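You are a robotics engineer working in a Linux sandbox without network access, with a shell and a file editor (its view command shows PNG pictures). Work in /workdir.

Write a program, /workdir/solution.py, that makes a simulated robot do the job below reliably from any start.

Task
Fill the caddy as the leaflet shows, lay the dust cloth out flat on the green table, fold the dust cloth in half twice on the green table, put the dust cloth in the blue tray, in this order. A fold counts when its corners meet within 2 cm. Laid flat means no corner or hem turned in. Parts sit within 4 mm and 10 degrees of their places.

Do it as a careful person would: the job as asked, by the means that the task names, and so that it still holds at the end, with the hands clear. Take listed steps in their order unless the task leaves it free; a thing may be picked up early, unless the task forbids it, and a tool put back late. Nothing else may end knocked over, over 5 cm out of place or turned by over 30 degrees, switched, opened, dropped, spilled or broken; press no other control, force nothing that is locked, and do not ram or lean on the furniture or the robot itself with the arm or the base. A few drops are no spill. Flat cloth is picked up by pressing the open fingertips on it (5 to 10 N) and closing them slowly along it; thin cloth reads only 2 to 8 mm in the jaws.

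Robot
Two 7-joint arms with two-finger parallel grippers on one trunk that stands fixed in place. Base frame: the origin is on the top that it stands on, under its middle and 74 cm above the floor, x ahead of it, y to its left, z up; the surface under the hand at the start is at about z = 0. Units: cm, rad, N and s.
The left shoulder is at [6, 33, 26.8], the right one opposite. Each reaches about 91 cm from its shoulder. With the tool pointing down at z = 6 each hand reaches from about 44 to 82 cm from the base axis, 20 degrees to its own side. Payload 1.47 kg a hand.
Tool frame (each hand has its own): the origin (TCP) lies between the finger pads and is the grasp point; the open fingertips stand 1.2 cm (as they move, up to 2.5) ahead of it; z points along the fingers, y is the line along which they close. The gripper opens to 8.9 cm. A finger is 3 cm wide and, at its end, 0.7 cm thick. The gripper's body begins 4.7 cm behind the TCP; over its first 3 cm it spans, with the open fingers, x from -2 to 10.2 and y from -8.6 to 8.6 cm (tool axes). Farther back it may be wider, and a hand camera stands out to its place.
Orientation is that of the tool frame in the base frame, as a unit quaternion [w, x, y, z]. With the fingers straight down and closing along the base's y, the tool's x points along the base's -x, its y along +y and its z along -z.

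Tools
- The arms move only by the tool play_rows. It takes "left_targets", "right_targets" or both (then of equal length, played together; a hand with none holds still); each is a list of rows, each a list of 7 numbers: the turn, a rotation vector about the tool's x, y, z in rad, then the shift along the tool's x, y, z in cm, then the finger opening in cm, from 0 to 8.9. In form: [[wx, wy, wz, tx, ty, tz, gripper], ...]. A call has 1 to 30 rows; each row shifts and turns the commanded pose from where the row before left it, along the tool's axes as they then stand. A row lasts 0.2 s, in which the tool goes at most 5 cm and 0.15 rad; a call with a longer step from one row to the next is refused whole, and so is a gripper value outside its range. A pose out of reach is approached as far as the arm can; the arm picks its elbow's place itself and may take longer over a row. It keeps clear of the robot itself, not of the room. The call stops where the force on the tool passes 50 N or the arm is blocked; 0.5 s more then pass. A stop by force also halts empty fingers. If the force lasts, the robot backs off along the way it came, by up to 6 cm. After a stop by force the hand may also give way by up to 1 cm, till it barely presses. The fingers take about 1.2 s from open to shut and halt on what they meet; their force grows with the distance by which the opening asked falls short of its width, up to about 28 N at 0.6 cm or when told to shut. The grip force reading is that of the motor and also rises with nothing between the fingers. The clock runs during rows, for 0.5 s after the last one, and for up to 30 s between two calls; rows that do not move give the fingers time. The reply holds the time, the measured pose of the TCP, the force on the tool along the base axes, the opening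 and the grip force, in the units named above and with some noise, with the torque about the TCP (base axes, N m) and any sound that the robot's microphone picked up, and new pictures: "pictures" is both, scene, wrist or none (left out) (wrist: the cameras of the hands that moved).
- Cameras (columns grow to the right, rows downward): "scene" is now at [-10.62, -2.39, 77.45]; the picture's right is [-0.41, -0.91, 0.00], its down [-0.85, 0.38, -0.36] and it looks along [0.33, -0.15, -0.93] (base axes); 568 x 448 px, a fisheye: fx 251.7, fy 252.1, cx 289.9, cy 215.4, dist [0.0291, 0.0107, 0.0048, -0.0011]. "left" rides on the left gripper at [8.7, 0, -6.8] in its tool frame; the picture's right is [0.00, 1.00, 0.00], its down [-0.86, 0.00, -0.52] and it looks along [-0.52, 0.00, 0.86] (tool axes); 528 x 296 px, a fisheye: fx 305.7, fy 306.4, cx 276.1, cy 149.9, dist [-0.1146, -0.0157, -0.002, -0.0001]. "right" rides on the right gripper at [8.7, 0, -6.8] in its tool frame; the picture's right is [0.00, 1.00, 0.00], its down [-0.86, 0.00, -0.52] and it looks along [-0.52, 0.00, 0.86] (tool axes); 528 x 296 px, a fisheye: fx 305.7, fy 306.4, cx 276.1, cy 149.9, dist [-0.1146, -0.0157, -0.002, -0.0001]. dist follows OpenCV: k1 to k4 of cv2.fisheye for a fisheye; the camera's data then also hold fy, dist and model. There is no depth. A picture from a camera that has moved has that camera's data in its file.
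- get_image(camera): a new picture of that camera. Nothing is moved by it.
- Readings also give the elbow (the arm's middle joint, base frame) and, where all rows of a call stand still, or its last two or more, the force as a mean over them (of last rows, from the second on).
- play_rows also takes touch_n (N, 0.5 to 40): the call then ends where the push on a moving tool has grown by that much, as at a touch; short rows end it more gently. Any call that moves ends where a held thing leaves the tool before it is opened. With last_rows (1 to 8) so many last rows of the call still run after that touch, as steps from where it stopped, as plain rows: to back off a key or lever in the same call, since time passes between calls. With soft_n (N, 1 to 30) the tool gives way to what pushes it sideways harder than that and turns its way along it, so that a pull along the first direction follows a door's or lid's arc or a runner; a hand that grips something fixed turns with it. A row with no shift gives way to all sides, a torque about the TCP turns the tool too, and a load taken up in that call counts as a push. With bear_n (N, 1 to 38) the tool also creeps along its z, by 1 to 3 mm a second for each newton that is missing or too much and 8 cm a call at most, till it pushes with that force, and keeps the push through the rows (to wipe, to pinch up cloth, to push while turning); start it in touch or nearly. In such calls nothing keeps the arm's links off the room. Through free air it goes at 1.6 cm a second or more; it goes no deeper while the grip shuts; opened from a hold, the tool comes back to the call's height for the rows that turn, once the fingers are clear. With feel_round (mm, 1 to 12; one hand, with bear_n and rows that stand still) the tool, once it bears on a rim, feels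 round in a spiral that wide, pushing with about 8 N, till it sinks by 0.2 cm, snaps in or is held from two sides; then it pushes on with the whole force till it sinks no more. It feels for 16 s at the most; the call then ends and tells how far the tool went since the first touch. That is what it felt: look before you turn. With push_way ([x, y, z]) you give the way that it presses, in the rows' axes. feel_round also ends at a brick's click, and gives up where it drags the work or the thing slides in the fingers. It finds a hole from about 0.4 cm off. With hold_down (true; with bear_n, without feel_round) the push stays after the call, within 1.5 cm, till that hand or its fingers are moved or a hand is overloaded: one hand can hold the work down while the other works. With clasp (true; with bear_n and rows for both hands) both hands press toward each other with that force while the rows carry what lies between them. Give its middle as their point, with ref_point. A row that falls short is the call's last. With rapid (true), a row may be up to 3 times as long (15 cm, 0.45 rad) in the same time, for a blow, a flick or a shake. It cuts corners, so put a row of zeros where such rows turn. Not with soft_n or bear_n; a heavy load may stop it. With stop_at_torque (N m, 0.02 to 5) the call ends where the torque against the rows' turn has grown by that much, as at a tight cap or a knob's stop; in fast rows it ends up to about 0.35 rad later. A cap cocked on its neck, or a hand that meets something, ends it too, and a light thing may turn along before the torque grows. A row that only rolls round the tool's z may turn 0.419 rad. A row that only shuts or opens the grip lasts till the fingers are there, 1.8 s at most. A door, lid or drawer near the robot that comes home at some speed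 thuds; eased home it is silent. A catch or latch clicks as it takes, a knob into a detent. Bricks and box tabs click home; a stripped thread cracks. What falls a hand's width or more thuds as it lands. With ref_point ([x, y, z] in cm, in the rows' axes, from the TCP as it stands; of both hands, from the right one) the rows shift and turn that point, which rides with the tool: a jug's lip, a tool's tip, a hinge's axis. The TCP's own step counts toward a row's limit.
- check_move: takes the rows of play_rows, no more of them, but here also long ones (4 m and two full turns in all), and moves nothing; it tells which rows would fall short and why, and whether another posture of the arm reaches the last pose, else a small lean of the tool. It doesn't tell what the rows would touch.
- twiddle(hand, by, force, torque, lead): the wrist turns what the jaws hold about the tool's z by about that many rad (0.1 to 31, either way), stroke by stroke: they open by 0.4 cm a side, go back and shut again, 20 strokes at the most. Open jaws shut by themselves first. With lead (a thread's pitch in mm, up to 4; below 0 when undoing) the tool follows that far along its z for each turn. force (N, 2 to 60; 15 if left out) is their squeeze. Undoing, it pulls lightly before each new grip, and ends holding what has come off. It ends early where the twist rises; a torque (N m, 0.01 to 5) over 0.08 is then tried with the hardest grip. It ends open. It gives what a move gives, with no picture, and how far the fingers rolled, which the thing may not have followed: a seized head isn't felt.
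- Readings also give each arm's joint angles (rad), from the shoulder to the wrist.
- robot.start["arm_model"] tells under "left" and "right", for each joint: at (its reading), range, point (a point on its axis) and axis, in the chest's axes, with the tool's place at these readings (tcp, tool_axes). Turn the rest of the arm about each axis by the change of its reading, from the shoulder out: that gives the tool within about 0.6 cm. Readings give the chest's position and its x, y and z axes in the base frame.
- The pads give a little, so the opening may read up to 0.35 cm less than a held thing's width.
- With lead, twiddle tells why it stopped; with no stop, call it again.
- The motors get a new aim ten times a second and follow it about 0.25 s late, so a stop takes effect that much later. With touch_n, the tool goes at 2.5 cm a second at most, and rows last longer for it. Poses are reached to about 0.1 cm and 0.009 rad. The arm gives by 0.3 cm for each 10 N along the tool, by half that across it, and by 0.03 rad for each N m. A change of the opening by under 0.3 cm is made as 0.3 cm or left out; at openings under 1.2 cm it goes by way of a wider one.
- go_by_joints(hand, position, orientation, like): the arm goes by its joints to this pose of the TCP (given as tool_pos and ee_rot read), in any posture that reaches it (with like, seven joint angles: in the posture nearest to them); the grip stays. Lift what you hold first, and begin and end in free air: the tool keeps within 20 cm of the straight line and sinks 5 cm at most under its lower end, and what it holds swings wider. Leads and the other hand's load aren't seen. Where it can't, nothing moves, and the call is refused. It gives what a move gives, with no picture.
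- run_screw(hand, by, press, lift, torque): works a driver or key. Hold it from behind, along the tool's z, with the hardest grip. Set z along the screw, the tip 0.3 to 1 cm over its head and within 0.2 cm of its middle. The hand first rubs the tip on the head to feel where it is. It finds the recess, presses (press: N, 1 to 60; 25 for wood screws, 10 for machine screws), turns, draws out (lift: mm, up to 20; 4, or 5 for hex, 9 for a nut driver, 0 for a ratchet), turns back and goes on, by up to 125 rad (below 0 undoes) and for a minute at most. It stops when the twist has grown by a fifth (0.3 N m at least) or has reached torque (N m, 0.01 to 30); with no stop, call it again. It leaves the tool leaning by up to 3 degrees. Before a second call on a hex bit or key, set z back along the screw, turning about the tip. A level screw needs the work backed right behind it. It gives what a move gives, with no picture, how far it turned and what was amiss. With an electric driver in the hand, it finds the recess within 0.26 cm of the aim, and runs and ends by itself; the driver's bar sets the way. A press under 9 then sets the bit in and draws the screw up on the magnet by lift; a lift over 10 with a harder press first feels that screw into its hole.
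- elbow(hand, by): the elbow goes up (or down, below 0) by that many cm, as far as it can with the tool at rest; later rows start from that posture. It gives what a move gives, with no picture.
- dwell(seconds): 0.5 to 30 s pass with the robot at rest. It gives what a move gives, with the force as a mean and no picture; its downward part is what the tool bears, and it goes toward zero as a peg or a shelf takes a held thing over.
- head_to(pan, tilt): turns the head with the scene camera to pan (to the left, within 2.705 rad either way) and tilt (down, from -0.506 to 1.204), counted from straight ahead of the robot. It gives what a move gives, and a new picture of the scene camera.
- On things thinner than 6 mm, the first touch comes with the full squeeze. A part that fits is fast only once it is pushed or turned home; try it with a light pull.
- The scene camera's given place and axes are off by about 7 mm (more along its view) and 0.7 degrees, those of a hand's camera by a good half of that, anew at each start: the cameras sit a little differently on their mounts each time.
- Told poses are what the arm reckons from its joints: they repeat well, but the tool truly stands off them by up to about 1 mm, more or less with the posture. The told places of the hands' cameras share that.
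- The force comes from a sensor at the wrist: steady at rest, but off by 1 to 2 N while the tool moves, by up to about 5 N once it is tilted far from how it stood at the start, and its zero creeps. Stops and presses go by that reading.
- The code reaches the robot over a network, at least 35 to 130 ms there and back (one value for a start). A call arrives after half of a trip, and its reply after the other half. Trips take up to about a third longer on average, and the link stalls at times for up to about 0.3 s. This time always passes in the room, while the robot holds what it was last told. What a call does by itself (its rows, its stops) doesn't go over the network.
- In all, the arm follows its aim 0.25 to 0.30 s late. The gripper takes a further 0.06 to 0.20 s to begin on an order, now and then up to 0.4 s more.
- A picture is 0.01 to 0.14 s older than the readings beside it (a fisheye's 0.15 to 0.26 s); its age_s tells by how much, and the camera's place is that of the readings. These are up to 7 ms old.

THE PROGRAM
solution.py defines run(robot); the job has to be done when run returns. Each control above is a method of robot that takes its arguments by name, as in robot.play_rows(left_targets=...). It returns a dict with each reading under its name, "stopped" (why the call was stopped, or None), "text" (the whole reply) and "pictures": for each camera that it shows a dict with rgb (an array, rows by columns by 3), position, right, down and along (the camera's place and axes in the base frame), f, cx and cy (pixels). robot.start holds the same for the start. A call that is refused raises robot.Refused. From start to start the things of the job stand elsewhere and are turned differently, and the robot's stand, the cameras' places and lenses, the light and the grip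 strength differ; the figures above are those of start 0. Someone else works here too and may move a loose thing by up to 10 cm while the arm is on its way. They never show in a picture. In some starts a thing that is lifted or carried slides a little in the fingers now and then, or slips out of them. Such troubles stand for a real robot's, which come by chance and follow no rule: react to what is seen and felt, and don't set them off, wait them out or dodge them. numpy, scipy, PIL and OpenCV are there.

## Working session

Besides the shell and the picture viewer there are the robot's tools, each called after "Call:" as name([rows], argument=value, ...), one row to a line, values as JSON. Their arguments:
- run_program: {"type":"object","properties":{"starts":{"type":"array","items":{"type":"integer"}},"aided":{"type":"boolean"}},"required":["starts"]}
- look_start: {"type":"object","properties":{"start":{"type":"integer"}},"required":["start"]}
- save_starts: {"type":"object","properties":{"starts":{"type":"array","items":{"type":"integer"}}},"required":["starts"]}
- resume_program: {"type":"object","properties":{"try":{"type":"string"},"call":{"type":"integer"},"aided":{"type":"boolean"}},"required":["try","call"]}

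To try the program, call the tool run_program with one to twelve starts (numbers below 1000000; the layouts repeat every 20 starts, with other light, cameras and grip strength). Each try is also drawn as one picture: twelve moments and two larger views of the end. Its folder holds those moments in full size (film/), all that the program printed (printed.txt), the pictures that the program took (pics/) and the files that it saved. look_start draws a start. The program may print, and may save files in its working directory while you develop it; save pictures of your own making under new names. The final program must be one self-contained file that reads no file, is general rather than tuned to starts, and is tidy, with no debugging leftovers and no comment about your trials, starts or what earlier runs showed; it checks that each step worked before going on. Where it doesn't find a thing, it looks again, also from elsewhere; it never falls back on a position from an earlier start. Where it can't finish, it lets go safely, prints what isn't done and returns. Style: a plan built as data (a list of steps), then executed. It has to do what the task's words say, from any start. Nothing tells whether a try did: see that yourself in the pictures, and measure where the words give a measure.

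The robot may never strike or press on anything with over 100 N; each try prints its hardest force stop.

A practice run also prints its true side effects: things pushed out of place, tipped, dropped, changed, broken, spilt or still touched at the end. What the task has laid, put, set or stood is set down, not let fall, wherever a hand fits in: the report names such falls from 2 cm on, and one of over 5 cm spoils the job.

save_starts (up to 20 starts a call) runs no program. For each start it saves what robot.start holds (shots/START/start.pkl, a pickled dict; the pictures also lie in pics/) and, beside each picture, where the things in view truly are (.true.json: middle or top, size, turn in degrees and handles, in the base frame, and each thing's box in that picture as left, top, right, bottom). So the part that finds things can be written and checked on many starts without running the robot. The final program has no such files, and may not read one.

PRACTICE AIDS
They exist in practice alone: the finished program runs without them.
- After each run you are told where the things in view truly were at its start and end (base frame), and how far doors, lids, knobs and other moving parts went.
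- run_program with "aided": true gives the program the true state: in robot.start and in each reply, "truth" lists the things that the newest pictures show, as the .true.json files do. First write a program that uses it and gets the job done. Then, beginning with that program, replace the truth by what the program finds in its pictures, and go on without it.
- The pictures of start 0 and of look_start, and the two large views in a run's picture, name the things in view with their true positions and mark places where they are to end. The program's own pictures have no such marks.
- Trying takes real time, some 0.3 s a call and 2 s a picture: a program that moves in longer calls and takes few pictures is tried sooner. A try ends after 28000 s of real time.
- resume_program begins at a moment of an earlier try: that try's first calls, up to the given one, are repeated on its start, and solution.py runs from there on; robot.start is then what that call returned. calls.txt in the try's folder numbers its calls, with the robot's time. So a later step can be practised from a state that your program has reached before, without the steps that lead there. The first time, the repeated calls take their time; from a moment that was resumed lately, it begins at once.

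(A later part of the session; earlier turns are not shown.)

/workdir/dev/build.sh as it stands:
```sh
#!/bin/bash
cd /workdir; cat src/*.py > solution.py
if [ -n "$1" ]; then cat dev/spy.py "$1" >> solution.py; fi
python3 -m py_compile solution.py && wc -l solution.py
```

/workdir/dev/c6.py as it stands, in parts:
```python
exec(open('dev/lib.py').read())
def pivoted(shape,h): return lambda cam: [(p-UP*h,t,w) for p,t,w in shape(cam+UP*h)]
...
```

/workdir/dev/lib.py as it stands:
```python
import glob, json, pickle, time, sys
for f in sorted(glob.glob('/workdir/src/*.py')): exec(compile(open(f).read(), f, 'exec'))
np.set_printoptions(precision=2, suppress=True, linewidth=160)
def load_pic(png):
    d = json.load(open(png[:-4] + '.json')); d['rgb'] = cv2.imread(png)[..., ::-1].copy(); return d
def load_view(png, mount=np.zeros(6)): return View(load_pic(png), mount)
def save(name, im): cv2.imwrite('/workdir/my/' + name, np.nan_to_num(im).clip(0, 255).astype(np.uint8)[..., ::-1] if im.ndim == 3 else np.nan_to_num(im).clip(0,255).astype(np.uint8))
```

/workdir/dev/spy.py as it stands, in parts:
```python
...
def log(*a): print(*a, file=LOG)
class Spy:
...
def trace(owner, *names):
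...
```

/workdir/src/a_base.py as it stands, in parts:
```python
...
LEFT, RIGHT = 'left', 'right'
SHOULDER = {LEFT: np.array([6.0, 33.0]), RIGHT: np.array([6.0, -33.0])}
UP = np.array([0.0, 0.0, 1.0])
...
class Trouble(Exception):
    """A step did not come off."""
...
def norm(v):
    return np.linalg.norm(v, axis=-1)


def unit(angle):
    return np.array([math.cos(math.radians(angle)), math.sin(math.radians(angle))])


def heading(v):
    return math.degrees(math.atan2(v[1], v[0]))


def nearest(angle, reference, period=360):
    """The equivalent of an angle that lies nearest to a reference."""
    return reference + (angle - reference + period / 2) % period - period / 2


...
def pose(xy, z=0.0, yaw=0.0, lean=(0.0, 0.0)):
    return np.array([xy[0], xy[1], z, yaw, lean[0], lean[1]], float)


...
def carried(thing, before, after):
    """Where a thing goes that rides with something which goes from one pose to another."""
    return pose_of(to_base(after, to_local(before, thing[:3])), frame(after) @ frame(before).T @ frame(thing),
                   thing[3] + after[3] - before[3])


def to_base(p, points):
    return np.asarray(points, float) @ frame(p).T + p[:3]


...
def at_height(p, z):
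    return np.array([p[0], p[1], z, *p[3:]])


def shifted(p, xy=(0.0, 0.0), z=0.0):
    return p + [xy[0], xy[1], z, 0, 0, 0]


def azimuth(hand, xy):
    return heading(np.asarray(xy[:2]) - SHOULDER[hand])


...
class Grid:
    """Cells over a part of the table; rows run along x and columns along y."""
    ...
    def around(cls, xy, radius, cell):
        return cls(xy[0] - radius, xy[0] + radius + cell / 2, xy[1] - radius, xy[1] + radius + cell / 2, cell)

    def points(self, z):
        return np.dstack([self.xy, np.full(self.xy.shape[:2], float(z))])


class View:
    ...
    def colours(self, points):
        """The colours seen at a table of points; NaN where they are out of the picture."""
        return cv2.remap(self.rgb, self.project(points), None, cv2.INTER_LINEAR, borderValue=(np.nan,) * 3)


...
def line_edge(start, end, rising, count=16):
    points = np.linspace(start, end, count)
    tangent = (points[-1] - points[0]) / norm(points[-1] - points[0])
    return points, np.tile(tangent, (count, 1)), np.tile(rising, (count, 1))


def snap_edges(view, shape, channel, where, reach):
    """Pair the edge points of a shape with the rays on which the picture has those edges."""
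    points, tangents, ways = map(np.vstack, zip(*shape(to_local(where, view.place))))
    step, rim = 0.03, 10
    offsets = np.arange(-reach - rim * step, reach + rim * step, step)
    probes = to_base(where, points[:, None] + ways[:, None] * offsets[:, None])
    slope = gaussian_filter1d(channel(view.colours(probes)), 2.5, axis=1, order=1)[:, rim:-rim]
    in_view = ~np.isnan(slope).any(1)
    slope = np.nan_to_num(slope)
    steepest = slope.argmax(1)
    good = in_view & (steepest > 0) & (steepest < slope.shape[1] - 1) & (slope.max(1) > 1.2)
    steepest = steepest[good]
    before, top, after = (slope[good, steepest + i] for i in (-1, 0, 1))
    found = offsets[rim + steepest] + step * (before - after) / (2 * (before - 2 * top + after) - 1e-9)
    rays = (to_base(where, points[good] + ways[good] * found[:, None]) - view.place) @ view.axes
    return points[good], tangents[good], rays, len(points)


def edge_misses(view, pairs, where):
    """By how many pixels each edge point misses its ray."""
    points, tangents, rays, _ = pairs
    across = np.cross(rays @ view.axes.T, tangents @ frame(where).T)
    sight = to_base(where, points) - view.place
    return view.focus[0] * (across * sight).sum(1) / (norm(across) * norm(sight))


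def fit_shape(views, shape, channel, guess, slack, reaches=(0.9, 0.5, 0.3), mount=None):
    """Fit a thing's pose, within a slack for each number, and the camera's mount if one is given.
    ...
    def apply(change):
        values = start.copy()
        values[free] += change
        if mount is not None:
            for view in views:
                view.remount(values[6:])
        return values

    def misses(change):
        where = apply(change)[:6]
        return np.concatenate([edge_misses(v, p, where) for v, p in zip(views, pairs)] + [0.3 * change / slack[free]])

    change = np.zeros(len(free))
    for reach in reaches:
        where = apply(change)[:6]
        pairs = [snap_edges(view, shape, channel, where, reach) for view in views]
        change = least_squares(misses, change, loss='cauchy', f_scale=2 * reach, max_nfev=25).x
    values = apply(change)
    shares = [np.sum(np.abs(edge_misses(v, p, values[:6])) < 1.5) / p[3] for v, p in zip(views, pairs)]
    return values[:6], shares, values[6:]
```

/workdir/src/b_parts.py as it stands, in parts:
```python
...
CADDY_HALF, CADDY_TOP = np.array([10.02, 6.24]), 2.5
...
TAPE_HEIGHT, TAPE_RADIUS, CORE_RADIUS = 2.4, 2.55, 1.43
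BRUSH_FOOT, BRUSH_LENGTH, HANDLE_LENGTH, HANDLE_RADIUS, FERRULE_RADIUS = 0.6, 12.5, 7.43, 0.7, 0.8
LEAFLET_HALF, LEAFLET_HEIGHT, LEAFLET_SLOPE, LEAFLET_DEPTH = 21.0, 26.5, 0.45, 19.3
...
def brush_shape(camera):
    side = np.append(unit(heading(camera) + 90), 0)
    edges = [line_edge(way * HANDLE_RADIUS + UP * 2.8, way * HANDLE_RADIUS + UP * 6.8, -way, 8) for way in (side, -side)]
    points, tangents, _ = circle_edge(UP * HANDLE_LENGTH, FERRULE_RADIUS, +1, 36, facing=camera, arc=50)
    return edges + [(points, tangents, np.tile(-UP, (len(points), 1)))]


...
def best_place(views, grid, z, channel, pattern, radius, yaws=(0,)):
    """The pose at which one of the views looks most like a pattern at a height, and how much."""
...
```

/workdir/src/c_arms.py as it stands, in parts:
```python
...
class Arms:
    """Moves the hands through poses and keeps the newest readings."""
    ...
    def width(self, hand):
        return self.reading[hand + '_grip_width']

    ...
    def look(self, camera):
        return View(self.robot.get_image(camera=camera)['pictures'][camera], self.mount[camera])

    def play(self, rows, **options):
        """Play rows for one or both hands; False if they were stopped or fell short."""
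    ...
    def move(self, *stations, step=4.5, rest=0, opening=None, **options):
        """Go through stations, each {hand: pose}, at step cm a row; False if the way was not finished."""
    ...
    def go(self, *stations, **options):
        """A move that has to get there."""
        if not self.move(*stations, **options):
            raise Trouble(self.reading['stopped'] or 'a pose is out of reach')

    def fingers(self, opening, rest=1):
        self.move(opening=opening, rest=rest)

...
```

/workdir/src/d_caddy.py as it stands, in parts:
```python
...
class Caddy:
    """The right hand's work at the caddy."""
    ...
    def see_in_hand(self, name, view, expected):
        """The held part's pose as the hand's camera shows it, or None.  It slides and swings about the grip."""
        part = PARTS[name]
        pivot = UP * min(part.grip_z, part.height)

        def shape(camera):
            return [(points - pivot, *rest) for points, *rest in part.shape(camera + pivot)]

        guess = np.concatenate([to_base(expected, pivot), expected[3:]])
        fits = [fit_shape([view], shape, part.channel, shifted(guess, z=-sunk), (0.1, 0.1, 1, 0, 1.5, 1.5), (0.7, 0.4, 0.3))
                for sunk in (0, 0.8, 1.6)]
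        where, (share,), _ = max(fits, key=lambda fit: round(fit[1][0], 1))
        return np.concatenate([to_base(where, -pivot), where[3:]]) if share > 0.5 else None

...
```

View /workdir/my/a.png

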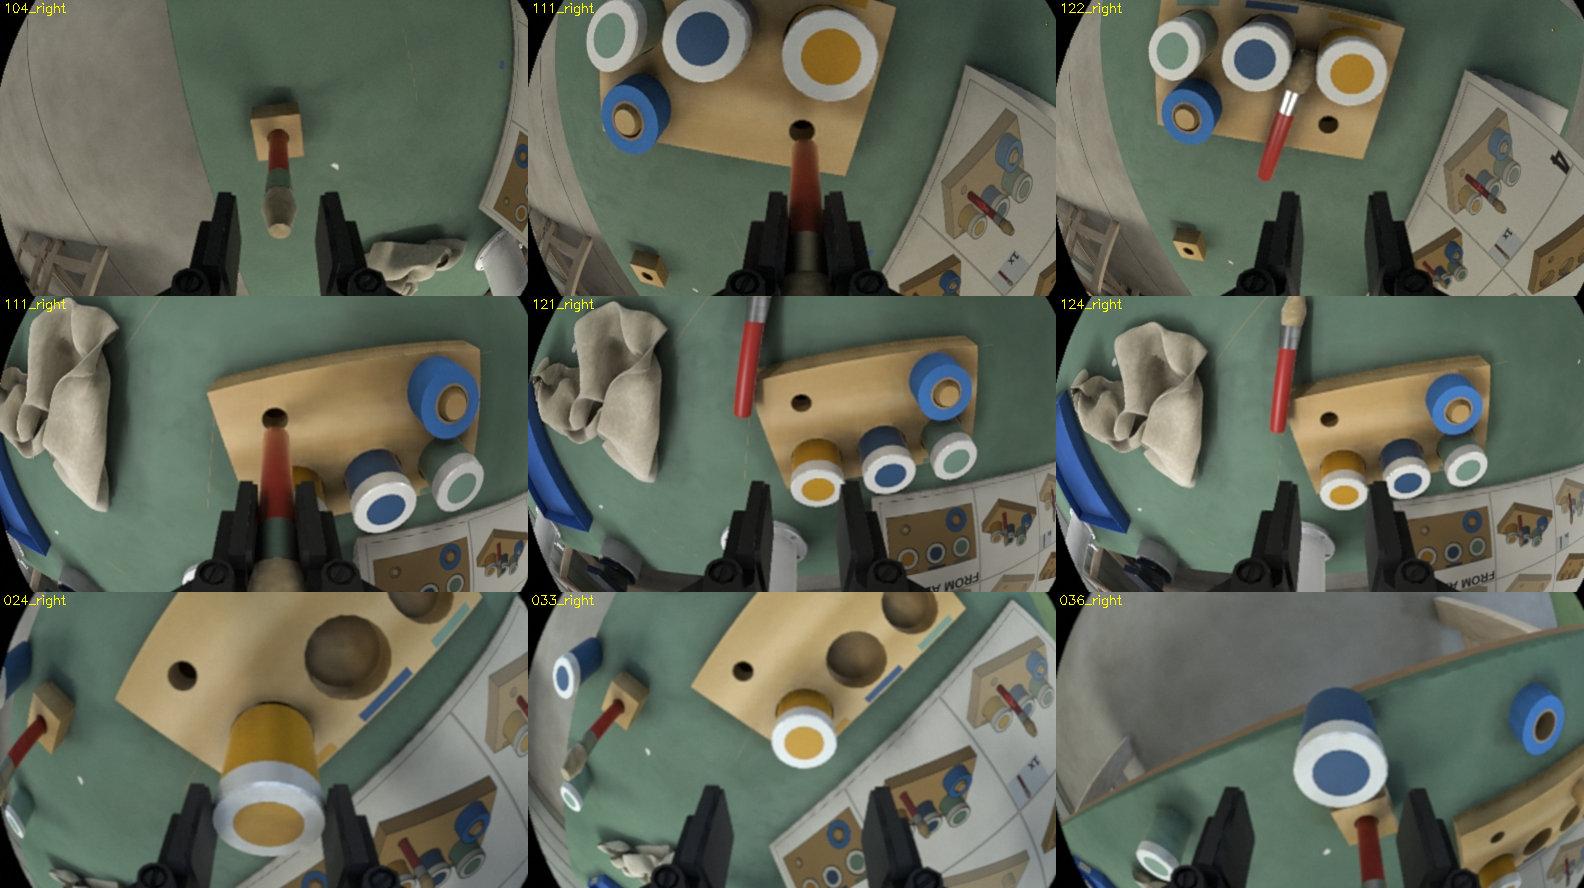

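```bash
cd /workdir
python3 - <<'EOF'
import re
a=open('src/a_base.py').read()
a=a.replace('''        where = apply(change)[:6]
        return np.concatenate([edge_misses(v, p, where) for v, p in zip(views, pairs)] + [0.3 * change / slack[free]])
''','''        where = apply(change)[:6]
        pixels = np.concatenate([edge_misses(v, p, where) for v, p in zip(views, pairs)]) / (2 * reach)
        return np.concatenate([np.sign(pixels) * np.sqrt(np.log1p(pixels ** 2)), 0.6 * change / slack[free]])
''').replace("least_squares(misses, change, loss='cauchy', f_scale=2 * reach, max_nfev=25).x","least_squares(misses, change, max_nfev=25).x")
a=a.replace('''def snap_edges(''','''def box_edges(camera, half, top):
    """The outline of a box on the table, with the channel rising inward."""
    edges = []
    for angle in (0, 90, 180, 270):
        out, along = np.append(unit(angle), 0), np.append(unit(angle + 90), 0)
        middle, reach = out * (np.abs(out[:2]) @ half), np.abs(along[:2]) @ half - 0.8
        if (camera - middle) @ out < 0:
            middle = middle + UP * top
        edges.append(line_edge(middle - along * reach, middle + along * reach, -out))
    return edges


def snap_edges(''')
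open('src/a_base.py','w').write(a)
b=open('src/b_parts.py').read()
b=re.sub(r'    for angle in \(0, 90, 180, 270\):.*?    return edges\n','    return edges + box_edges(camera, CADDY_HALF, CADDY_TOP)\n',b,count=1,flags=re.S)
b=b.replace("12.5, 7.43, 0.7, 0.8","12.5, 7.43, 0.66, 0.8").replace("UP * 6.8, -way, 8)","UP * 6.0, -way, 6)").replace("FERRULE_RADIUS, +1, 36, facing=camera, arc=50)","FERRULE_RADIUS, +1, 60, facing=camera, arc=40)")
open('src/b_parts.py','w').write(b)
d=open('src/d_caddy.py').read()
d=d.replace("(0.1, 0.1, 1, 0, 1.5, 1.5)","(0.04, 0.04, 1, 0, 1, 1)")
open('src/d_caddy.py','w').write(d)
EOF
cat > dev/c7.py <<'EOF'
exec(open('dev/lib.py').read())
import re
# replay see_in_hand offline from the logs
for s in range(12):
    L=open(f'runs/014_start{s}/log.txt').read().split('\n'); pics=sorted(glob.glob(f'runs/014_start{s}/pics/*right.png'))[1:]; k=-1; out=[s]
    for i,l in enumerate(L):
        if l.startswith('mount'): m=np.array(re.findall(r'-?\d+\.\d*',l)[:6],float)
        if 'PIC right' in l: k+=1
        g=re.search(r' r(\[.*?\])',l)
        if g: p=np.array(eval(g.group(1)))
        if '= pick' in l: held=np.array(re.findall(r'-?\d+\.\d*',l),float); grasp=p
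        if '= see_in_hand' in l:
            name=re.search(r'see_in_hand (.*?) [\[N]',l).group(1); e=carried(held,grasp,p)
            w=Caddy.see_in_hand(None,name,load_view(pics[k],m),e)
            out+=[name[:2],None if w is None else str((w-e)[[0,1,2,4,5]].round(1).tolist()).replace(' ','')]
    print(*out)
EOF
python3 dev/c7.py
```

```text
0 ye [0.1,-0.1,-0.1,-0.1,-0.6] bl [-0.0,-0.1,0.1,-0.0,-0.9]
1 ye [-0.1,-0.1,0.1,-0.6,0.4] bl [-0.1,-0.2,0.0,-0.4,0.0] gr [-0.1,-0.0,-0.0,-0.7,1.0] ta [-0.1,0.0,-0.1,0.4,0.5] br [-0.0,-0.1,0.1,0.5,-0.2]
2 ye [-0.1,-0.1,0.1,-0.9,0.6]
3 ye [0.1,-0.1,-0.0,0.8,-0.2] bl [0.1,-0.1,-0.1,0.4,-0.9] gr [0.1,-0.1,-0.0,1.2,-0.2] ta [-0.0,-0.2,-0.0,-0.8,0.3] br [0.2,-0.1,-0.1,1.1,-0.2]
4 ye [0.2,-0.2,-1.6,1.5,-3.0] bl [-0.0,0.1,0.1,-0.5,0.5] gr [-0.1,0.1,0.0,-0.4,1.1] ta [0.1,0.2,-0.0,-0.4,-0.1] br [-0.1,0.1,-0.0,-0.8,0.1]
5 ye [-0.0,-0.0,-0.0,-0.8,0.6] bl [0.0,0.0,0.0,-0.7,0.3] gr [-0.0,0.1,0.0,-0.5,0.6] ta [-0.0,0.1,0.0,0.2,-0.2] br [-0.3,-0.1,0.0,-1.2,-1.2]
6 ye [-0.2,-0.1,0.1,-0.7,0.2] bl [-0.1,-0.1,-0.1,-0.5,1.1] gr [-0.1,0.1,-0.0,-0.3,0.7] ta [-0.1,-0.1,0.0,-0.3,0.2] br [-0.1,0.0,0.1,-0.4,0.5]
7 ye [-0.1,-0.2,-0.1,0.0,-0.7] bl [-0.0,-0.1,-0.0,1.1,0.1] gr [0.0,0.1,-0.1,0.2,0.8] ta [-0.0,-0.1,0.1,-0.7,-0.1] br [-0.0,-0.1,0.1,-0.2,-0.0]
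8 ye [0.0,0.0,0.0,-1.0,0.5]
9 ye [-0.1,-0.1,-0.1,-0.5,0.6] bl [-0.0,0.1,0.0,0.2,0.5] gr [-0.1,0.0,-0.0,-0.1,1.0] ta [-0.0,-0.1,-0.1,-0.5,0.2] br [-0.1,-0.1,0.2,-0.3,0.5]
10 ye [-0.2,-0.1,0.1,0.2,0.3] bl [-0.2,-0.1,0.1,-0.0,0.3] gr [0.0,0.0,0.1,0.5,0.3] ta [-0.1,-0.3,-0.0,0.2,0.1] br [-0.0,-0.1,0.1,-0.0,0.6]
11 ye [-0.1,-0.0,0.1,-0.5,0.0] bl [0.1,0.1,0.0,-0.4,0.8] gr [0.2,0.1,-0.0,0.2,1.1] ta [-0.1,-0.0,-0.0,-0.7,0.2] br [-0.1,-0.0,0.1,-0.4,0.2]
```

```bash
cd /workdir && cat > dev/k1.py <<'EOF'
exec(open('dev/lib.py').read())
t=[]
for s,n in ((7,'013'),(5,'013'),(0,'007')):
    v=load_view(f'runs/012_start{s}/pics/{n}_right.png')
    T={t['name']:t for t in json.load(open(f'runs/012_start{s}/truth.json')) if 'centre' in t}
    g=Grid.around(T['dust cloth']['centre'],16,.064); t.append(v.colours(g.points(1.5))[::-1,::-1][:500,:500])
u=[]
for s in (7,5,6):
    v=load_view(f'runs/012_start{s}/pics/008_scene.png'); g=Grid(0,62.5,-40,22.5,.125); u.append(v.colours(g.points(.3))[::-1,::-1])
save('a.png',np.vstack([np.hstack(t),np.hstack(u)]))
EOF
python3 dev/k1.py; ls runs/010_start0/pics/*.png | tr '\n' ' ' | sed 's/runs.010_start0.pics.//g'
```

```text
068_right.png 069_right.png 071_right.png 075_right.png 077_right.png 082_right.png 084_right.png 088_right.png 090_right.png 094_right.png 097_right.png 101_right.png 103_right.png 107_right.png 110_right.png 114_right.png 116_right.png 120_right.png 
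```

View /workdir/my/a.png

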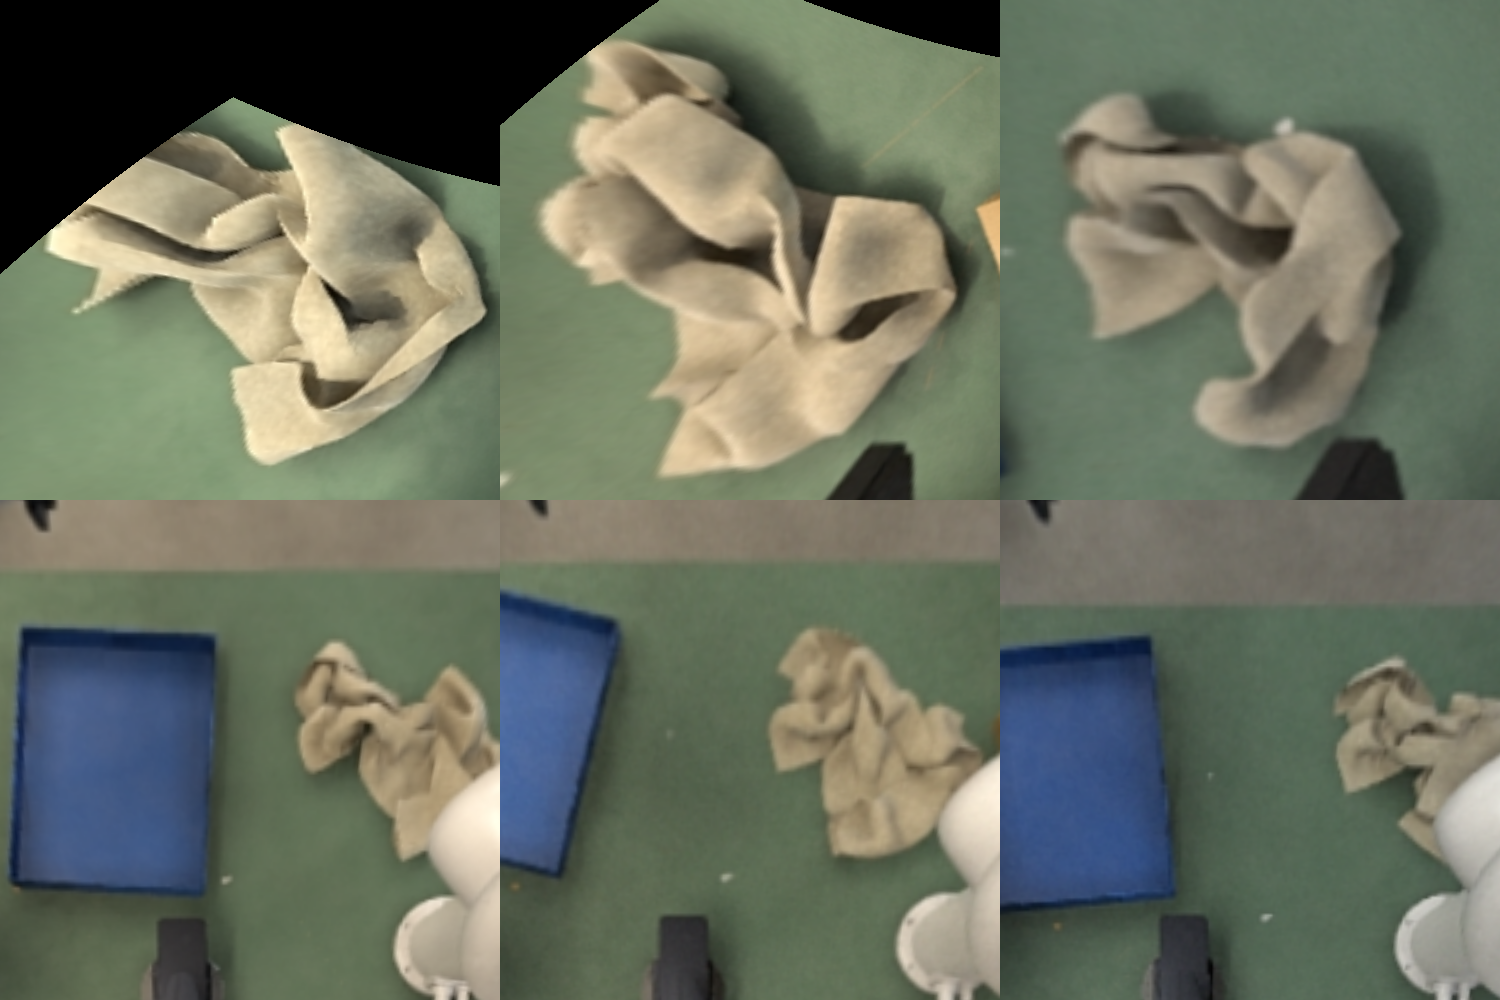

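```bash
cd /workdir && cat > src/e_tray.py <<'EOF'

# ---------------------------------------------------------------- the tray

TRAY_HALF, TRAY_TOP, TRAY_FLOOR, TRAY_WALL = np.array([12.0, 15.5]), 3.5, 0.4, 0.5
ASIDE = {LEFT: pose((30, 42), 30, 195), RIGHT: pose((30, -48), 32, 155)}


def tray_shape(camera):
    return box_edges(camera, TRAY_HALF, TRAY_TOP)


def tray_pattern(u, v):
    outside = np.maximum(np.abs(u) - TRAY_HALF[0], np.abs(v) - TRAY_HALF[1])
    return np.where((outside < 2.5) & (outside > -2.5), (outside < 0) * 1.0, np.nan)


def tints(rgb):
    """How red and how yellow each colour is, whatever its brightness."""
    logs = np.log(rgb + 6)
    return logs[..., 0] - logs[..., 1], logs[..., 1] - logs[..., 2]


def table_tint(view):
    """The tints of the table, which is the greenest large surface that isn't blue or yellow."""
    rgb = view.colours(Grid(8, 48, -45, 40, 0.5).points(0))
    red, yellow = tints(rgb)
    plain = (rgb[..., 1] > 50) & (yellow > 0) & (yellow < 0.4)
    if plain.sum() < 50:
        raise Trouble('the table is not in view')
    green = plain & (red < np.percentile(red[plain], 12) + 0.06)
    return np.median(red[green]), np.median(yellow[green])


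def table_edge(view, start, way):
    """How far the table reaches along a way from the points of a line on it."""
    steps = np.arange(0, 30, 0.2)
    red, _ = tints(view.colours(start[:, None] + steps[:, None] * way))
    rise = np.nan_to_num(gaussian_filter1d(np.nanmedian(red, 0), 2, order=1))
    return start[0] @ way + steps[np.argmax(rise)]


class Tray:
    """The left hand slides the tray out of the way to make room for the cloth, and back."""

    def __init__(self, arms):
        self.arms = arms
        self.where = self.home = None
        self.far_edge = self.left_edge = None

    def search(self, views):
        likeness, where = best_place(views, Grid(10, 56, -25, 50, 0.5), TRAY_TOP - 1, blueness, tray_pattern, 23, range(0, 180, 3))
        return where if likeness > 0.55 else None

    def locate(self):
        """Find the tray from above, trying one place after another."""
        spots = [(27, 12), (30, 28), (30, -4)]
        for xy in spots if self.where is None else [self.where[:2] - (5, 0)] + spots:
            self.arms.rise(LEFT, 20)
            self.arms.go({LEFT: pose((max(xy[0], 27), xy[1]), 38, 180, (22, 0))}, rest=1)
            view = self.arms.look(LEFT)
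            rough = self.search([view])
            if rough is not None:
                where, (share,), _ = fit_shape([view], tray_shape, blueness, rough, (5, 5, 0, 20, 0, 0), (1.5, 0.8, 0.5))
                if share > 0.3:
                    self.where = where
                    return view
        raise Trouble('the tray was not found')

    def calibrate(self):
        """See the tray from three sides, which shows how the camera sits on the hand, and find the table's edges."""
        for _ in range(3):
            views = [self.locate()]
            for turn in (-70, 0, 70):
                yaw = 175 + turn
                self.arms.go({LEFT: pose(np.maximum(self.where[:2], (29, -99)) - unit(yaw) * 2, 34, yaw, unit(yaw) * -12)}, rest=1)
                views.append(self.arms.look(LEFT))
            where, shares, mount = fit_shape(views, tray_shape, blueness, self.where, (5, 5, 0, 20, 0, 0),
                                             (1.3, 0.8, 0.5, 0.3), np.zeros(6))
            if min(shares) > 0.4:
                self.where = self.home = where
                self.arms.mount[LEFT] = mount
                self.left_edge = table_edge(views[0], np.linspace((16, 32, 0), (46, 32, 0), 30), np.array([0, 1, 0]))
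                self.far_edge = table_edge(self.arms.look('scene'), np.linspace((38, -30, 0), (38, 20, 0), 50), np.array([1, 0, 0]))
                return
        raise Trouble('the tray could not be measured')

    def slide(self, goal):
        """Slide the tray by its right wall, by way of the middle of the table, clear of the arm's foot."""
        arms = self.arms
        for _ in range(4):
            yaw = nearest(self.where[3], goal[3], 180)
            if norm((self.where - goal)[:2]) < 1.5 and abs(yaw - goal[3]) < 4:
                return
            start = pose(self.where, 0, yaw)
            lane = min(33.0, self.far_edge - 16.5)
            path = [goal] if abs((start - goal)[1]) < 4 else [pose((lane, start[1]), 0, 90), pose((lane, goal[1]), 0, 90), goal]
            wall = pose(to_base(start, (TRAY_WALL / 2 - TRAY_HALF[0], 0, 0)), TRAY_TOP + 0.4, yaw + 90)
            arms.go({LEFT: at_height(wall, 10)}, opening={LEFT: 3.0})
            if arms.move({LEFT: wall}, step=0.5, touch_n=6):
                arms.fingers({LEFT: 0})
                if arms.width(LEFT) > 0.1:
                    arms.move(*[{LEFT: carried(wall, start, p)} for p in path], step=0.5, touch_n=14)
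                arms.fingers({LEFT: 3.0})
            arms.rise(LEFT, 12)
            self.where = goal
            self.locate()
        raise Trouble('the tray could not be moved')

    def make_room(self):
        self.arms.reading = self.arms.robot.head_to(pan=0, tilt=1.05)
        self.calibrate()
        if self.where[1] < 36:
            self.slide(pose((min(33.0, self.far_edge - 16.5), min(self.left_edge - 9.5, 37)), 0, 90))

    def put_back(self):
        self.locate()
        self.slide(pose(self.home, 0, nearest(self.home[3], 90, 180)))

EOF
cat > src/f_cloth.py <<'EOF'

# ---------------------------------------------------------------- seeing the cloth

LONG, SHORT = 42.0, 30.0
OTHER = {LEFT: RIGHT, RIGHT: LEFT}
SIDE = {LEFT: 1, RIGHT: -1}


def cloth_cells(view, grid, z=0.3):
    """Which cells show cloth: warmer than the table, but neither wood nor a white arm."""
    rgb = cv2.GaussianBlur(view.colours(grid.points(z)), (0, 0), 0.8)
    (red, yellow), (table_red, table_yellow) = tints(rgb), table_tint(view)
    with np.errstate(invalid='ignore'):
        cloth = (red - table_red > 0.12) & (np.abs(yellow - table_yellow - 0.02) < 0.13) & (rgb[..., 1] > 45)
    return cloth & grid.possible


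def outline_of(cells, grid):
    """The outline of the largest patch of cells, counter-clockwise in steps of 2 mm, or None."""
    cells = cv2.morphologyEx(cells.astype(np.uint8), cv2.MORPH_CLOSE, np.ones((3, 3)))
    contours = cv2.findContours(cells, cv2.RETR_EXTERNAL, cv2.CHAIN_APPROX_NONE)[0]
    largest = max(contours, key=cv2.contourArea, default=None)
    if largest is None or cv2.contourArea(largest) * grid.cell ** 2 < 12:
        return None
    points = largest[:, 0, ::-1] * grid.cell + grid.origin
    if cv2.contourArea(points.astype(np.float32), oriented=True) < 0:
        points = points[::-1]
    points = gaussian_filter1d(points, 1.0, axis=0, mode='wrap')
    along = np.concatenate([[0], np.cumsum(norm(np.diff(points, axis=0)))])
    return np.stack([np.interp(np.arange(0, along[-1], 0.2), along, points[:, i]) for i in (0, 1)], 1)


def cross(a, b):
    return a[..., 0] * b[..., 1] - a[..., 1] * b[..., 0]


def tips_of(outline):
    """The points that stick out of an outline: (how much like a corner, place, outward heading), best first."""
    def wedge(reach):
        back, ahead = np.roll(outline, reach, 0) - outline, np.roll(outline, -reach, 0) - outline
        return np.degrees(np.arctan2(cross(ahead, back), (ahead * back).sum(1))) % 360, back, ahead

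    angles = np.array([wedge(reach)[0] for reach in (6, 12, 20)])
    _, back, ahead = wedge(15)
    sharpness = angles.mean(0)
    tips = []
    for i in np.flatnonzero(sharpness < 140):
        if sharpness[i] <= np.take(sharpness, range(i - 10, i + 11), mode='wrap').min():
            likeness = 1 - np.abs(angles[:, i] - (98, 90, 88)).mean() / 45
            tips.append((likeness, outline[i], heading(-back[i] / norm(back[i]) - ahead[i] / norm(ahead[i]))))
    return sorted(tips, key=lambda tip: -tip[0])


# ---------------------------------------------------------------- handling the cloth

class Cloth:
    def __init__(self, arms, tray):
        self.arms, self.tray = arms, tray
        self.outward = {}

    def on_table(self, grid):
        x, y = np.moveaxis(grid.xy, -1, 0)
        grid.possible = (x > 6) & (x < self.tray.far_edge - 0.8)
        return grid

    def overview(self):
        grid = self.on_table(Grid(6, 56, -52, 30, 0.25))
        return outline_of(cloth_cells(self.arms.look('scene'), grid), grid)

    def close_view(self, hand, xy, radius=14):
        grid = self.on_table(Grid.around(xy, radius, 0.12))
        return outline_of(cloth_cells(self.arms.look(hand), grid), grid)

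    def pinch_pose(self, hand, xy, outward, z, later=None):
        """A hand pose that closes along a heading; with later, one that can then be turned to that heading."""
        options = []
        for yaw in (nearest(outward + 90, azimuth(hand, xy) + 180), nearest(outward - 90, azimuth(hand, xy) + 180)):
            inward = np.clip((20.5 - norm(xy - SHOULDER[hand])) * 2.2, 0, 25)
            strain = abs(yaw - 180 - azimuth(hand, xy))
            if later is not None:
                strain = max(strain, abs(yaw + nearest(later - outward, 0) - 180))
            options.append((strain, pose(xy, z, yaw, -unit(azimuth(hand, xy)) * inward)))
        return min(options, key=lambda option: option[0])[1]

    def squeeze(self, hands, press=7):
        """Press the open fingers on the cloth and close them slowly; gives the hands that hold it."""
        rows = {hand: [[0] * 6 + [float(opening)] for opening in [self.arms.opening[hand]] * 3
                       + list(np.linspace(self.arms.opening[hand], 0, 7)[1:])] for hand in hands}
        self.arms.opening.update({hand: 0 for hand in hands})
        self.arms.play(rows, bear_n=press)
        return [hand for hand in hands if self.holds(hand)]

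    def holds(self, hand):
        return self.arms.opening[hand] == 0 and self.arms.width(hand) > 0.08

    def pinch_tip(self, hand, tip, outward, inset=2.0, later=None):
        """Look closely at a tip of the cloth and pinch it."""
        arms = self.arms
        for _ in range(2):
            hover = self.pinch_pose(hand, tip - unit(outward) * inset, outward, 13, later)
            arms.go({hand: at_height(hover, max(16, min(arms.pose(hand)[2], 20)))}, {hand: hover}, opening={hand: 4.0}, rest=1)
            outline = self.close_view(hand, tip)
            seen = [t for t in tips_of(outline) if norm(t[1] - tip) < 4 and abs(nearest(t[2] - outward, 0)) < 60] if outline is not None else []
            if not seen:
                break
            _, tip, outward = max(seen, key=lambda t: t[0] - norm(t[1] - tip) / 4)
            break
        low = self.pinch_pose(hand, tip - unit(outward) * inset, outward, 3.2, later)
        arms.go({hand: at_height(low, 9)}, {hand: at_height(low, 5)})
        arms.move({hand: low}, step=0.5, touch_n=6)
        self.outward[hand] = outward - low[3]
        return bool(self.squeeze([hand]))

    def let_go(self, *hands, z=14):
        self.arms.fingers({hand: 4.0 for hand in hands})
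        self.arms.move({hand: at_height(self.arms.pose(hand), max(z, self.arms.pose(hand)[2])) for hand in hands})

    def facing(self, hand, xy, z, outward, lean=(0, 0)):
        """A pose in which the corner that a hand holds points along a heading, as far as the wrist allows."""
        middle = azimuth(hand, xy) + 180
        return pose(xy, z, np.clip(nearest(outward - self.outward[hand], middle), middle - 160, middle + 160), lean)

    def trail(self, hand):
        """Let the cloth hang from one hand, then lay it down so that its lowest corner lies out on the table."""
        arms, side = self.arms, SIDE[hand]
        here = arms.pose(hand)
        top = pose((22, 0), 54, 180 + azimuth(hand, (22, 0)) + np.clip(here[3] - 180 - azimuth(hand, here), -60, 60), unit(azimuth(hand, (22, 0))) * 30)
        end = pose((self.tray.far_edge - 5, side * 20), 22, top[3] - azimuth(hand, top) + azimuth(hand, (48, side * 20)))
        arms.go({hand: at_height(here, max(here[2], 25))}, {hand: top}, step=3.5, rest=5)
        arms.go({hand: end}, step=2.5, rest=2)
        outline = self.overview()
        way = (top - end)[:2] / norm((top - end)[:2])
        near = outline[norm(outline - top[:2]) < 30]
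        tip = near[np.argmax(near @ way)]
        return tip, heading(tip - near[norm(near - tip) < 5].mean(0))

    def stretch(self, x, z, outward, least):
        """Hold the cloth between both hands and draw them apart till it is taut; gives their distance."""
        arms = self.arms

        def apart(span):
            return {hand: self.facing(hand, (x, self.middle + SIDE[hand] * span / 2), z, SIDE[hand] * outward) for hand in SIDE}

        arms.go({hand: at_height(arms.pose(hand), max(arms.pose(hand)[2], 20)) for hand in SIDE}, apart(least), step=3, rest=1)
        arms.move(apart(50), step=0.4, touch_n=2.5)
        return norm((arms.pose(LEFT) - arms.pose(RIGHT))[:2])

EOF
cat >> dev/spy.py <<'EOF'
def truth(robot, tag='', cam='scene'):
    r = robot.get_image(camera=cam)
    for t in robot.truth:
        if t['name'] == 'dust cloth':
            log('   TRUTH', tag, t['own_corners'], 'open', t['lies_open'], 'top', t['top_z']); return np.array(t['own_corners'])
EOF
cat > dev/tail_a.py <<'EOF'
trace(Cloth, 'trail', 'stretch', 'pinch_tip')
def run(robot):
    robot = Spy(robot); arms = Arms(robot); tray = Tray(arms); c = Cloth(arms, tray)
    try:
        arms.rise(RIGHT, 40); arms.go({RIGHT: pose((30, -55), 42, 180, (25, 0))}, {RIGHT: ASIDE[RIGHT]})
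        tray.make_room(); log('tray', tray.home, tray.where, tray.far_edge, tray.left_edge, arms.mount[LEFT])
        c.middle = min(0, tray.where[1] - 12 - 23.5)
        arms.go(ASIDE)
        outline = c.overview(); mid = outline.mean(0)
        arms.go({RIGHT: pose(np.maximum(mid, (30, -99)), 26, 180, (12, 0))}, rest=1)
        outline = c.close_view(RIGHT, mid, 22); tips = tips_of(outline); log(tips[:4]); truth(robot, 'heap', RIGHT)
        tips = [t for t in tips if norm(t[1] - SHOULDER[RIGHT]) > 17]
        hand = RIGHT
        if not c.pinch_tip(hand, tips[0][1], tips[0][2]): raise Trouble('first pinch')
        for k in range(2):
            tip, out = c.trail(hand); truth(robot, 'trail')
            other = OTHER[hand]
            if not c.pinch_tip(other, tip, out, later=SIDE[other] * 90): raise Trouble('tip pinch')
            span = c.stretch(30, 30, 90, 24); truth(robot, 'stretch')
            if span > 44: break
            arms.go({other: shifted(arms.pose(other), (0, -SIDE[other] * 8))})
            c.let_go(hand); arms.go({hand: ASIDE[hand]}); hand = other
        both = lambda x, z, s: {h: c.facing(h, (x, c.middle + SIDE[h] * s / 2), z, SIDE[h] * 90) for h in SIDE}
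        arms.go(both(22, 30, span - 1), both(19, 27, span - 1), step=2, rest=3)
        arms.go(both(tray.far_edge - 6, 7, span - 1), step=2, rest=2); truth(robot, 'laid')
        print('ok')
    except Trouble as e: print('TROUBLE', e); truth(robot, 'trouble')
EOF
dev/build.sh dev/tail_a.py
```

```text
1125 solution.py
```

Call:
run_program(starts=[0,3,6,7], aided=true)

```text
start 0: the program ran to its end; ended at 108 s after 49 calls; force stops 0; side effects: kit cloth is still touched; picture: runs/015_start0/film.png
truly, at the start (base frame, cm): touch-up caddy middle [26.6, -72.2, 2.7], turned 82.0 degrees; green paint sample middle [40.1, -74.8, 3.0], turned 171.0 degrees; blue paint sample middle [47.4, -73.0, 3.0], turned 150.0 degrees; yellow paint sample middle [26.9, -48.6, 3.0], turned 2.0 degrees; small tape roll middle [51.1, -54.1, 1.2], turned -79.0 degrees; round sash brush middle [46.0, -63.0, 6.9], turned 90.0 degrees; dust cloth middle [33.0, -25.5, 2.4], its own corners [[36.5, -13.3, 0.4], [27.0, -15.6, 1.7], [22.8, -23.0, 0.1], [36.8, -32.9, 0.1]], 22% lying open; green table top [24.0, -30.0, 0.0], turned 90.0 degrees; blue tray top [26.5, 8.8, 0.4], turned 116.0 degrees; leaflet middle [7.3, -74.4, 13.3], turned 89.0 degrees; blue tray middle [26.5, 8.8, 1.8], turned 116.0 degrees
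truly, at the end (base frame, cm): touch-up caddy middle [26.6, -72.2, 2.7], turned 82.0 degrees; green paint sample middle [40.1, -74.8, 3.0], turned 171.0 degrees; blue paint sample middle [47.4, -73.0, 3.0], turned 150.0 degrees; yellow paint sample middle [26.9, -48.6, 3.0], turned 2.0 degrees; small tape roll middle [51.1, -54.1, 1.2], turned -79.0 degrees; round sash brush middle [46.0, -63.0, 6.9], turned 90.0 degrees; dust cloth middle [45.8, -3.0, 2.3], its own corners [[44.8, -8.1, 0.1], [47.7, -26.5, 3.5], [27.1, 1.1, 0.2], [50.3, 19.8, 4.1]], 42% lying open; green table top [24.0, -30.0, 0.0], turned 90.0 degrees; blue tray top [33.1, 32.4, 0.4], turned 90.0 degrees; blue tray middle [33.1, 32.4, 1.8], turned 90.0 degrees
ok

start 3: the program ran to its end; ended at 113 s after 51 calls; force stops 0; side effects: kit cloth is still touched; picture: runs/015_start3/film.png
truly, at the start (base frame, cm): touch-up caddy middle [24.1, -62.4, 2.7], turned 83.0 degrees; green paint sample middle [42.5, -78.0, 3.0], turned 52.0 degrees; blue paint sample middle [43.0, -42.0, 3.0], turned -106.0 degrees; yellow paint sample middle [36.9, -57.7, 3.0], turned -135.0 degrees; small tape roll middle [47.8, -59.2, 1.2], turned -169.0 degrees; round sash brush middle [46.0, -53.0, 6.9], turned 90.0 degrees; dust cloth middle [29.3, -24.2, 2.4], its own corners [[40.2, -14.4, 0.5], [27.5, -13.0, 0.1], [23.5, -18.0, 0.1], [27.0, -32.5, 0.5]], 22% lying open; green table top [24.0, -20.0, 0.0], turned 90.0 degrees; blue tray top [23.3, 9.7, 0.4], turned 94.0 degrees; leaflet middle [5.2, -69.0, 13.3], turned 90.0 degrees; blue tray middle [23.3, 9.7, 1.8], turned 94.0 degrees
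truly, at the end (base frame, cm): touch-up caddy middle [24.1, -62.4, 2.7], turned 83.0 degrees; green paint sample middle [42.5, -78.0, 3.0], turned 52.0 degrees; blue paint sample middle [43.0, -42.0, 3.0], turned -106.0 degrees; yellow paint sample middle [36.9, -57.7, 3.0], turned -135.0 degrees; small tape roll middle [47.8, -59.2, 1.2], turned -169.0 degrees; round sash brush middle [46.0, -53.0, 6.9], turned 90.0 degrees; dust cloth middle [44.9, -0.6, 1.5], its own corners [[28.8, -7.4, 0.1], [49.7, -25.1, 3.4], [27.6, 6.1, 0.1], [49.7, 24.4, 4.6]], 59% lying open; green table top [24.0, -20.0, 0.0], turned 90.0 degrees; blue tray top [32.8, 37.3, 0.4], turned 90.0 degrees; blue tray middle [32.8, 37.3, 1.8], turned 90.0 degrees
ok

start 6: the program ran to its end; ended at 142 s after 69 calls; force stops 0; side effects: kit cloth is still touched; picture: runs/015_start6/film.png
truly, at the start (base frame, cm): touch-up caddy middle [21.1, -56.6, 2.7], turned 92.0 degrees; green paint sample middle [29.3, -76.5, 3.0], turned -38.0 degrees; blue paint sample middle [34.4, -64.3, 3.0], turned -23.0 degrees; yellow paint sample middle [38.5, -75.0, 3.0], turned 95.0 degrees; small tape roll middle [34.3, -44.5, 1.2], turned -70.0 degrees; round sash brush middle [41.0, -58.0, 6.9], turned 90.0 degrees; dust cloth middle [29.9, -31.1, 2.2], its own corners [[35.0, -19.1, 0.1], [25.2, -20.7, 0.1], [21.4, -27.0, 0.1], [31.0, -39.5, 0.1]], 24% lying open; green table top [19.0, -25.0, 0.0], turned 90.0 degrees; blue tray top [26.4, 14.3, 0.4], turned 95.0 degrees; leaflet middle [1.3, -72.0, 13.3], turned 93.0 degrees; blue tray middle [26.4, 14.3, 1.8], turned 95.0 degrees
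truly, at the end (base frame, cm): touch-up caddy middle [21.1, -56.6, 2.7], turned 92.0 degrees; blue paint sample middle [34.4, -64.3, 3.0], turned -23.0 degrees; yellow paint sample middle [38.5, -75.0, 3.0], turned 95.0 degrees; small tape roll middle [34.3, -44.5, 1.2], turned -70.0 degrees; round sash brush middle [41.0, -58.0, 6.9], turned 90.0 degrees; dust cloth middle [30.7, -8.9, 1.3], its own corners [[24.8, -16.2, 0.1], [44.3, -22.5, 0.1], [35.4, 5.2, 0.8], [35.5, 9.8, 0.1]], 37% lying open; green table top [19.0, -25.0, 0.0], turned 90.0 degrees; blue tray top [32.9, 36.8, 0.4], turned 90.0 degrees; blue tray middle [32.9, 36.8, 1.8], turned 90.0 degrees
ok

start 7: the program ran to its end; ended at 153 s after 66 calls; force stops 0; side effects: kit cloth is still touched; picture: runs/015_start7/film.png
truly, at the start (base frame, cm): touch-up caddy middle [23.6, -55.1, 2.7], turned -85.0 degrees; green paint sample middle [45.5, -75.7, 3.0], turned -117.0 degrees; blue paint sample middle [49.7, -67.2, 3.0], turned -161.0 degrees; yellow paint sample middle [21.6, -72.1, 3.0], turned -140.0 degrees; small tape roll middle [37.4, -50.9, 1.2], turned -93.0 degrees; round sash brush middle [46.0, -53.0, 6.9], turned 90.0 degrees; dust cloth middle [31.4, -26.9, 1.9], its own corners [[36.5, -14.3, 0.4], [27.3, -16.1, 2.0], [23.9, -26.4, 2.2], [31.9, -34.7, 0.1]], 28% lying open; green table top [24.0, -20.0, 0.0], turned 90.0 degrees; blue tray top [28.4, 8.6, 0.4], turned 87.0 degrees; leaflet middle [5.1, -69.0, 13.3], turned 90.0 degrees; blue tray middle [28.4, 8.6, 1.8], turned 87.0 degrees
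truly, at the end (base frame, cm): touch-up caddy middle [23.6, -55.1, 2.7], turned -85.0 degrees; green paint sample middle [45.5, -75.7, 3.0], turned -117.0 degrees; blue paint sample middle [49.7, -67.2, 3.0], turned -161.0 degrees; yellow paint sample middle [21.6, -72.1, 3.0], turned -140.0 degrees; small tape roll middle [37.4, -50.9, 1.2], turned -93.0 degrees; round sash brush middle [46.0, -53.0, 6.9], turned 90.0 degrees; dust cloth middle [44.4, -1.9, 1.8], its own corners [[29.4, 13.4, 0.1], [48.2, 23.5, 3.7], [32.9, -15.5, 0.1], [47.2, -26.4, 0.1]], 50% lying open; green table top [24.0, -20.0, 0.0], turned 90.0 degrees; blue tray top [33.0, 37.0, 0.4], turned 90.0 degrees; blue tray middle [33.0, 37.0, 1.8], turned 90.0 degrees
ok
```

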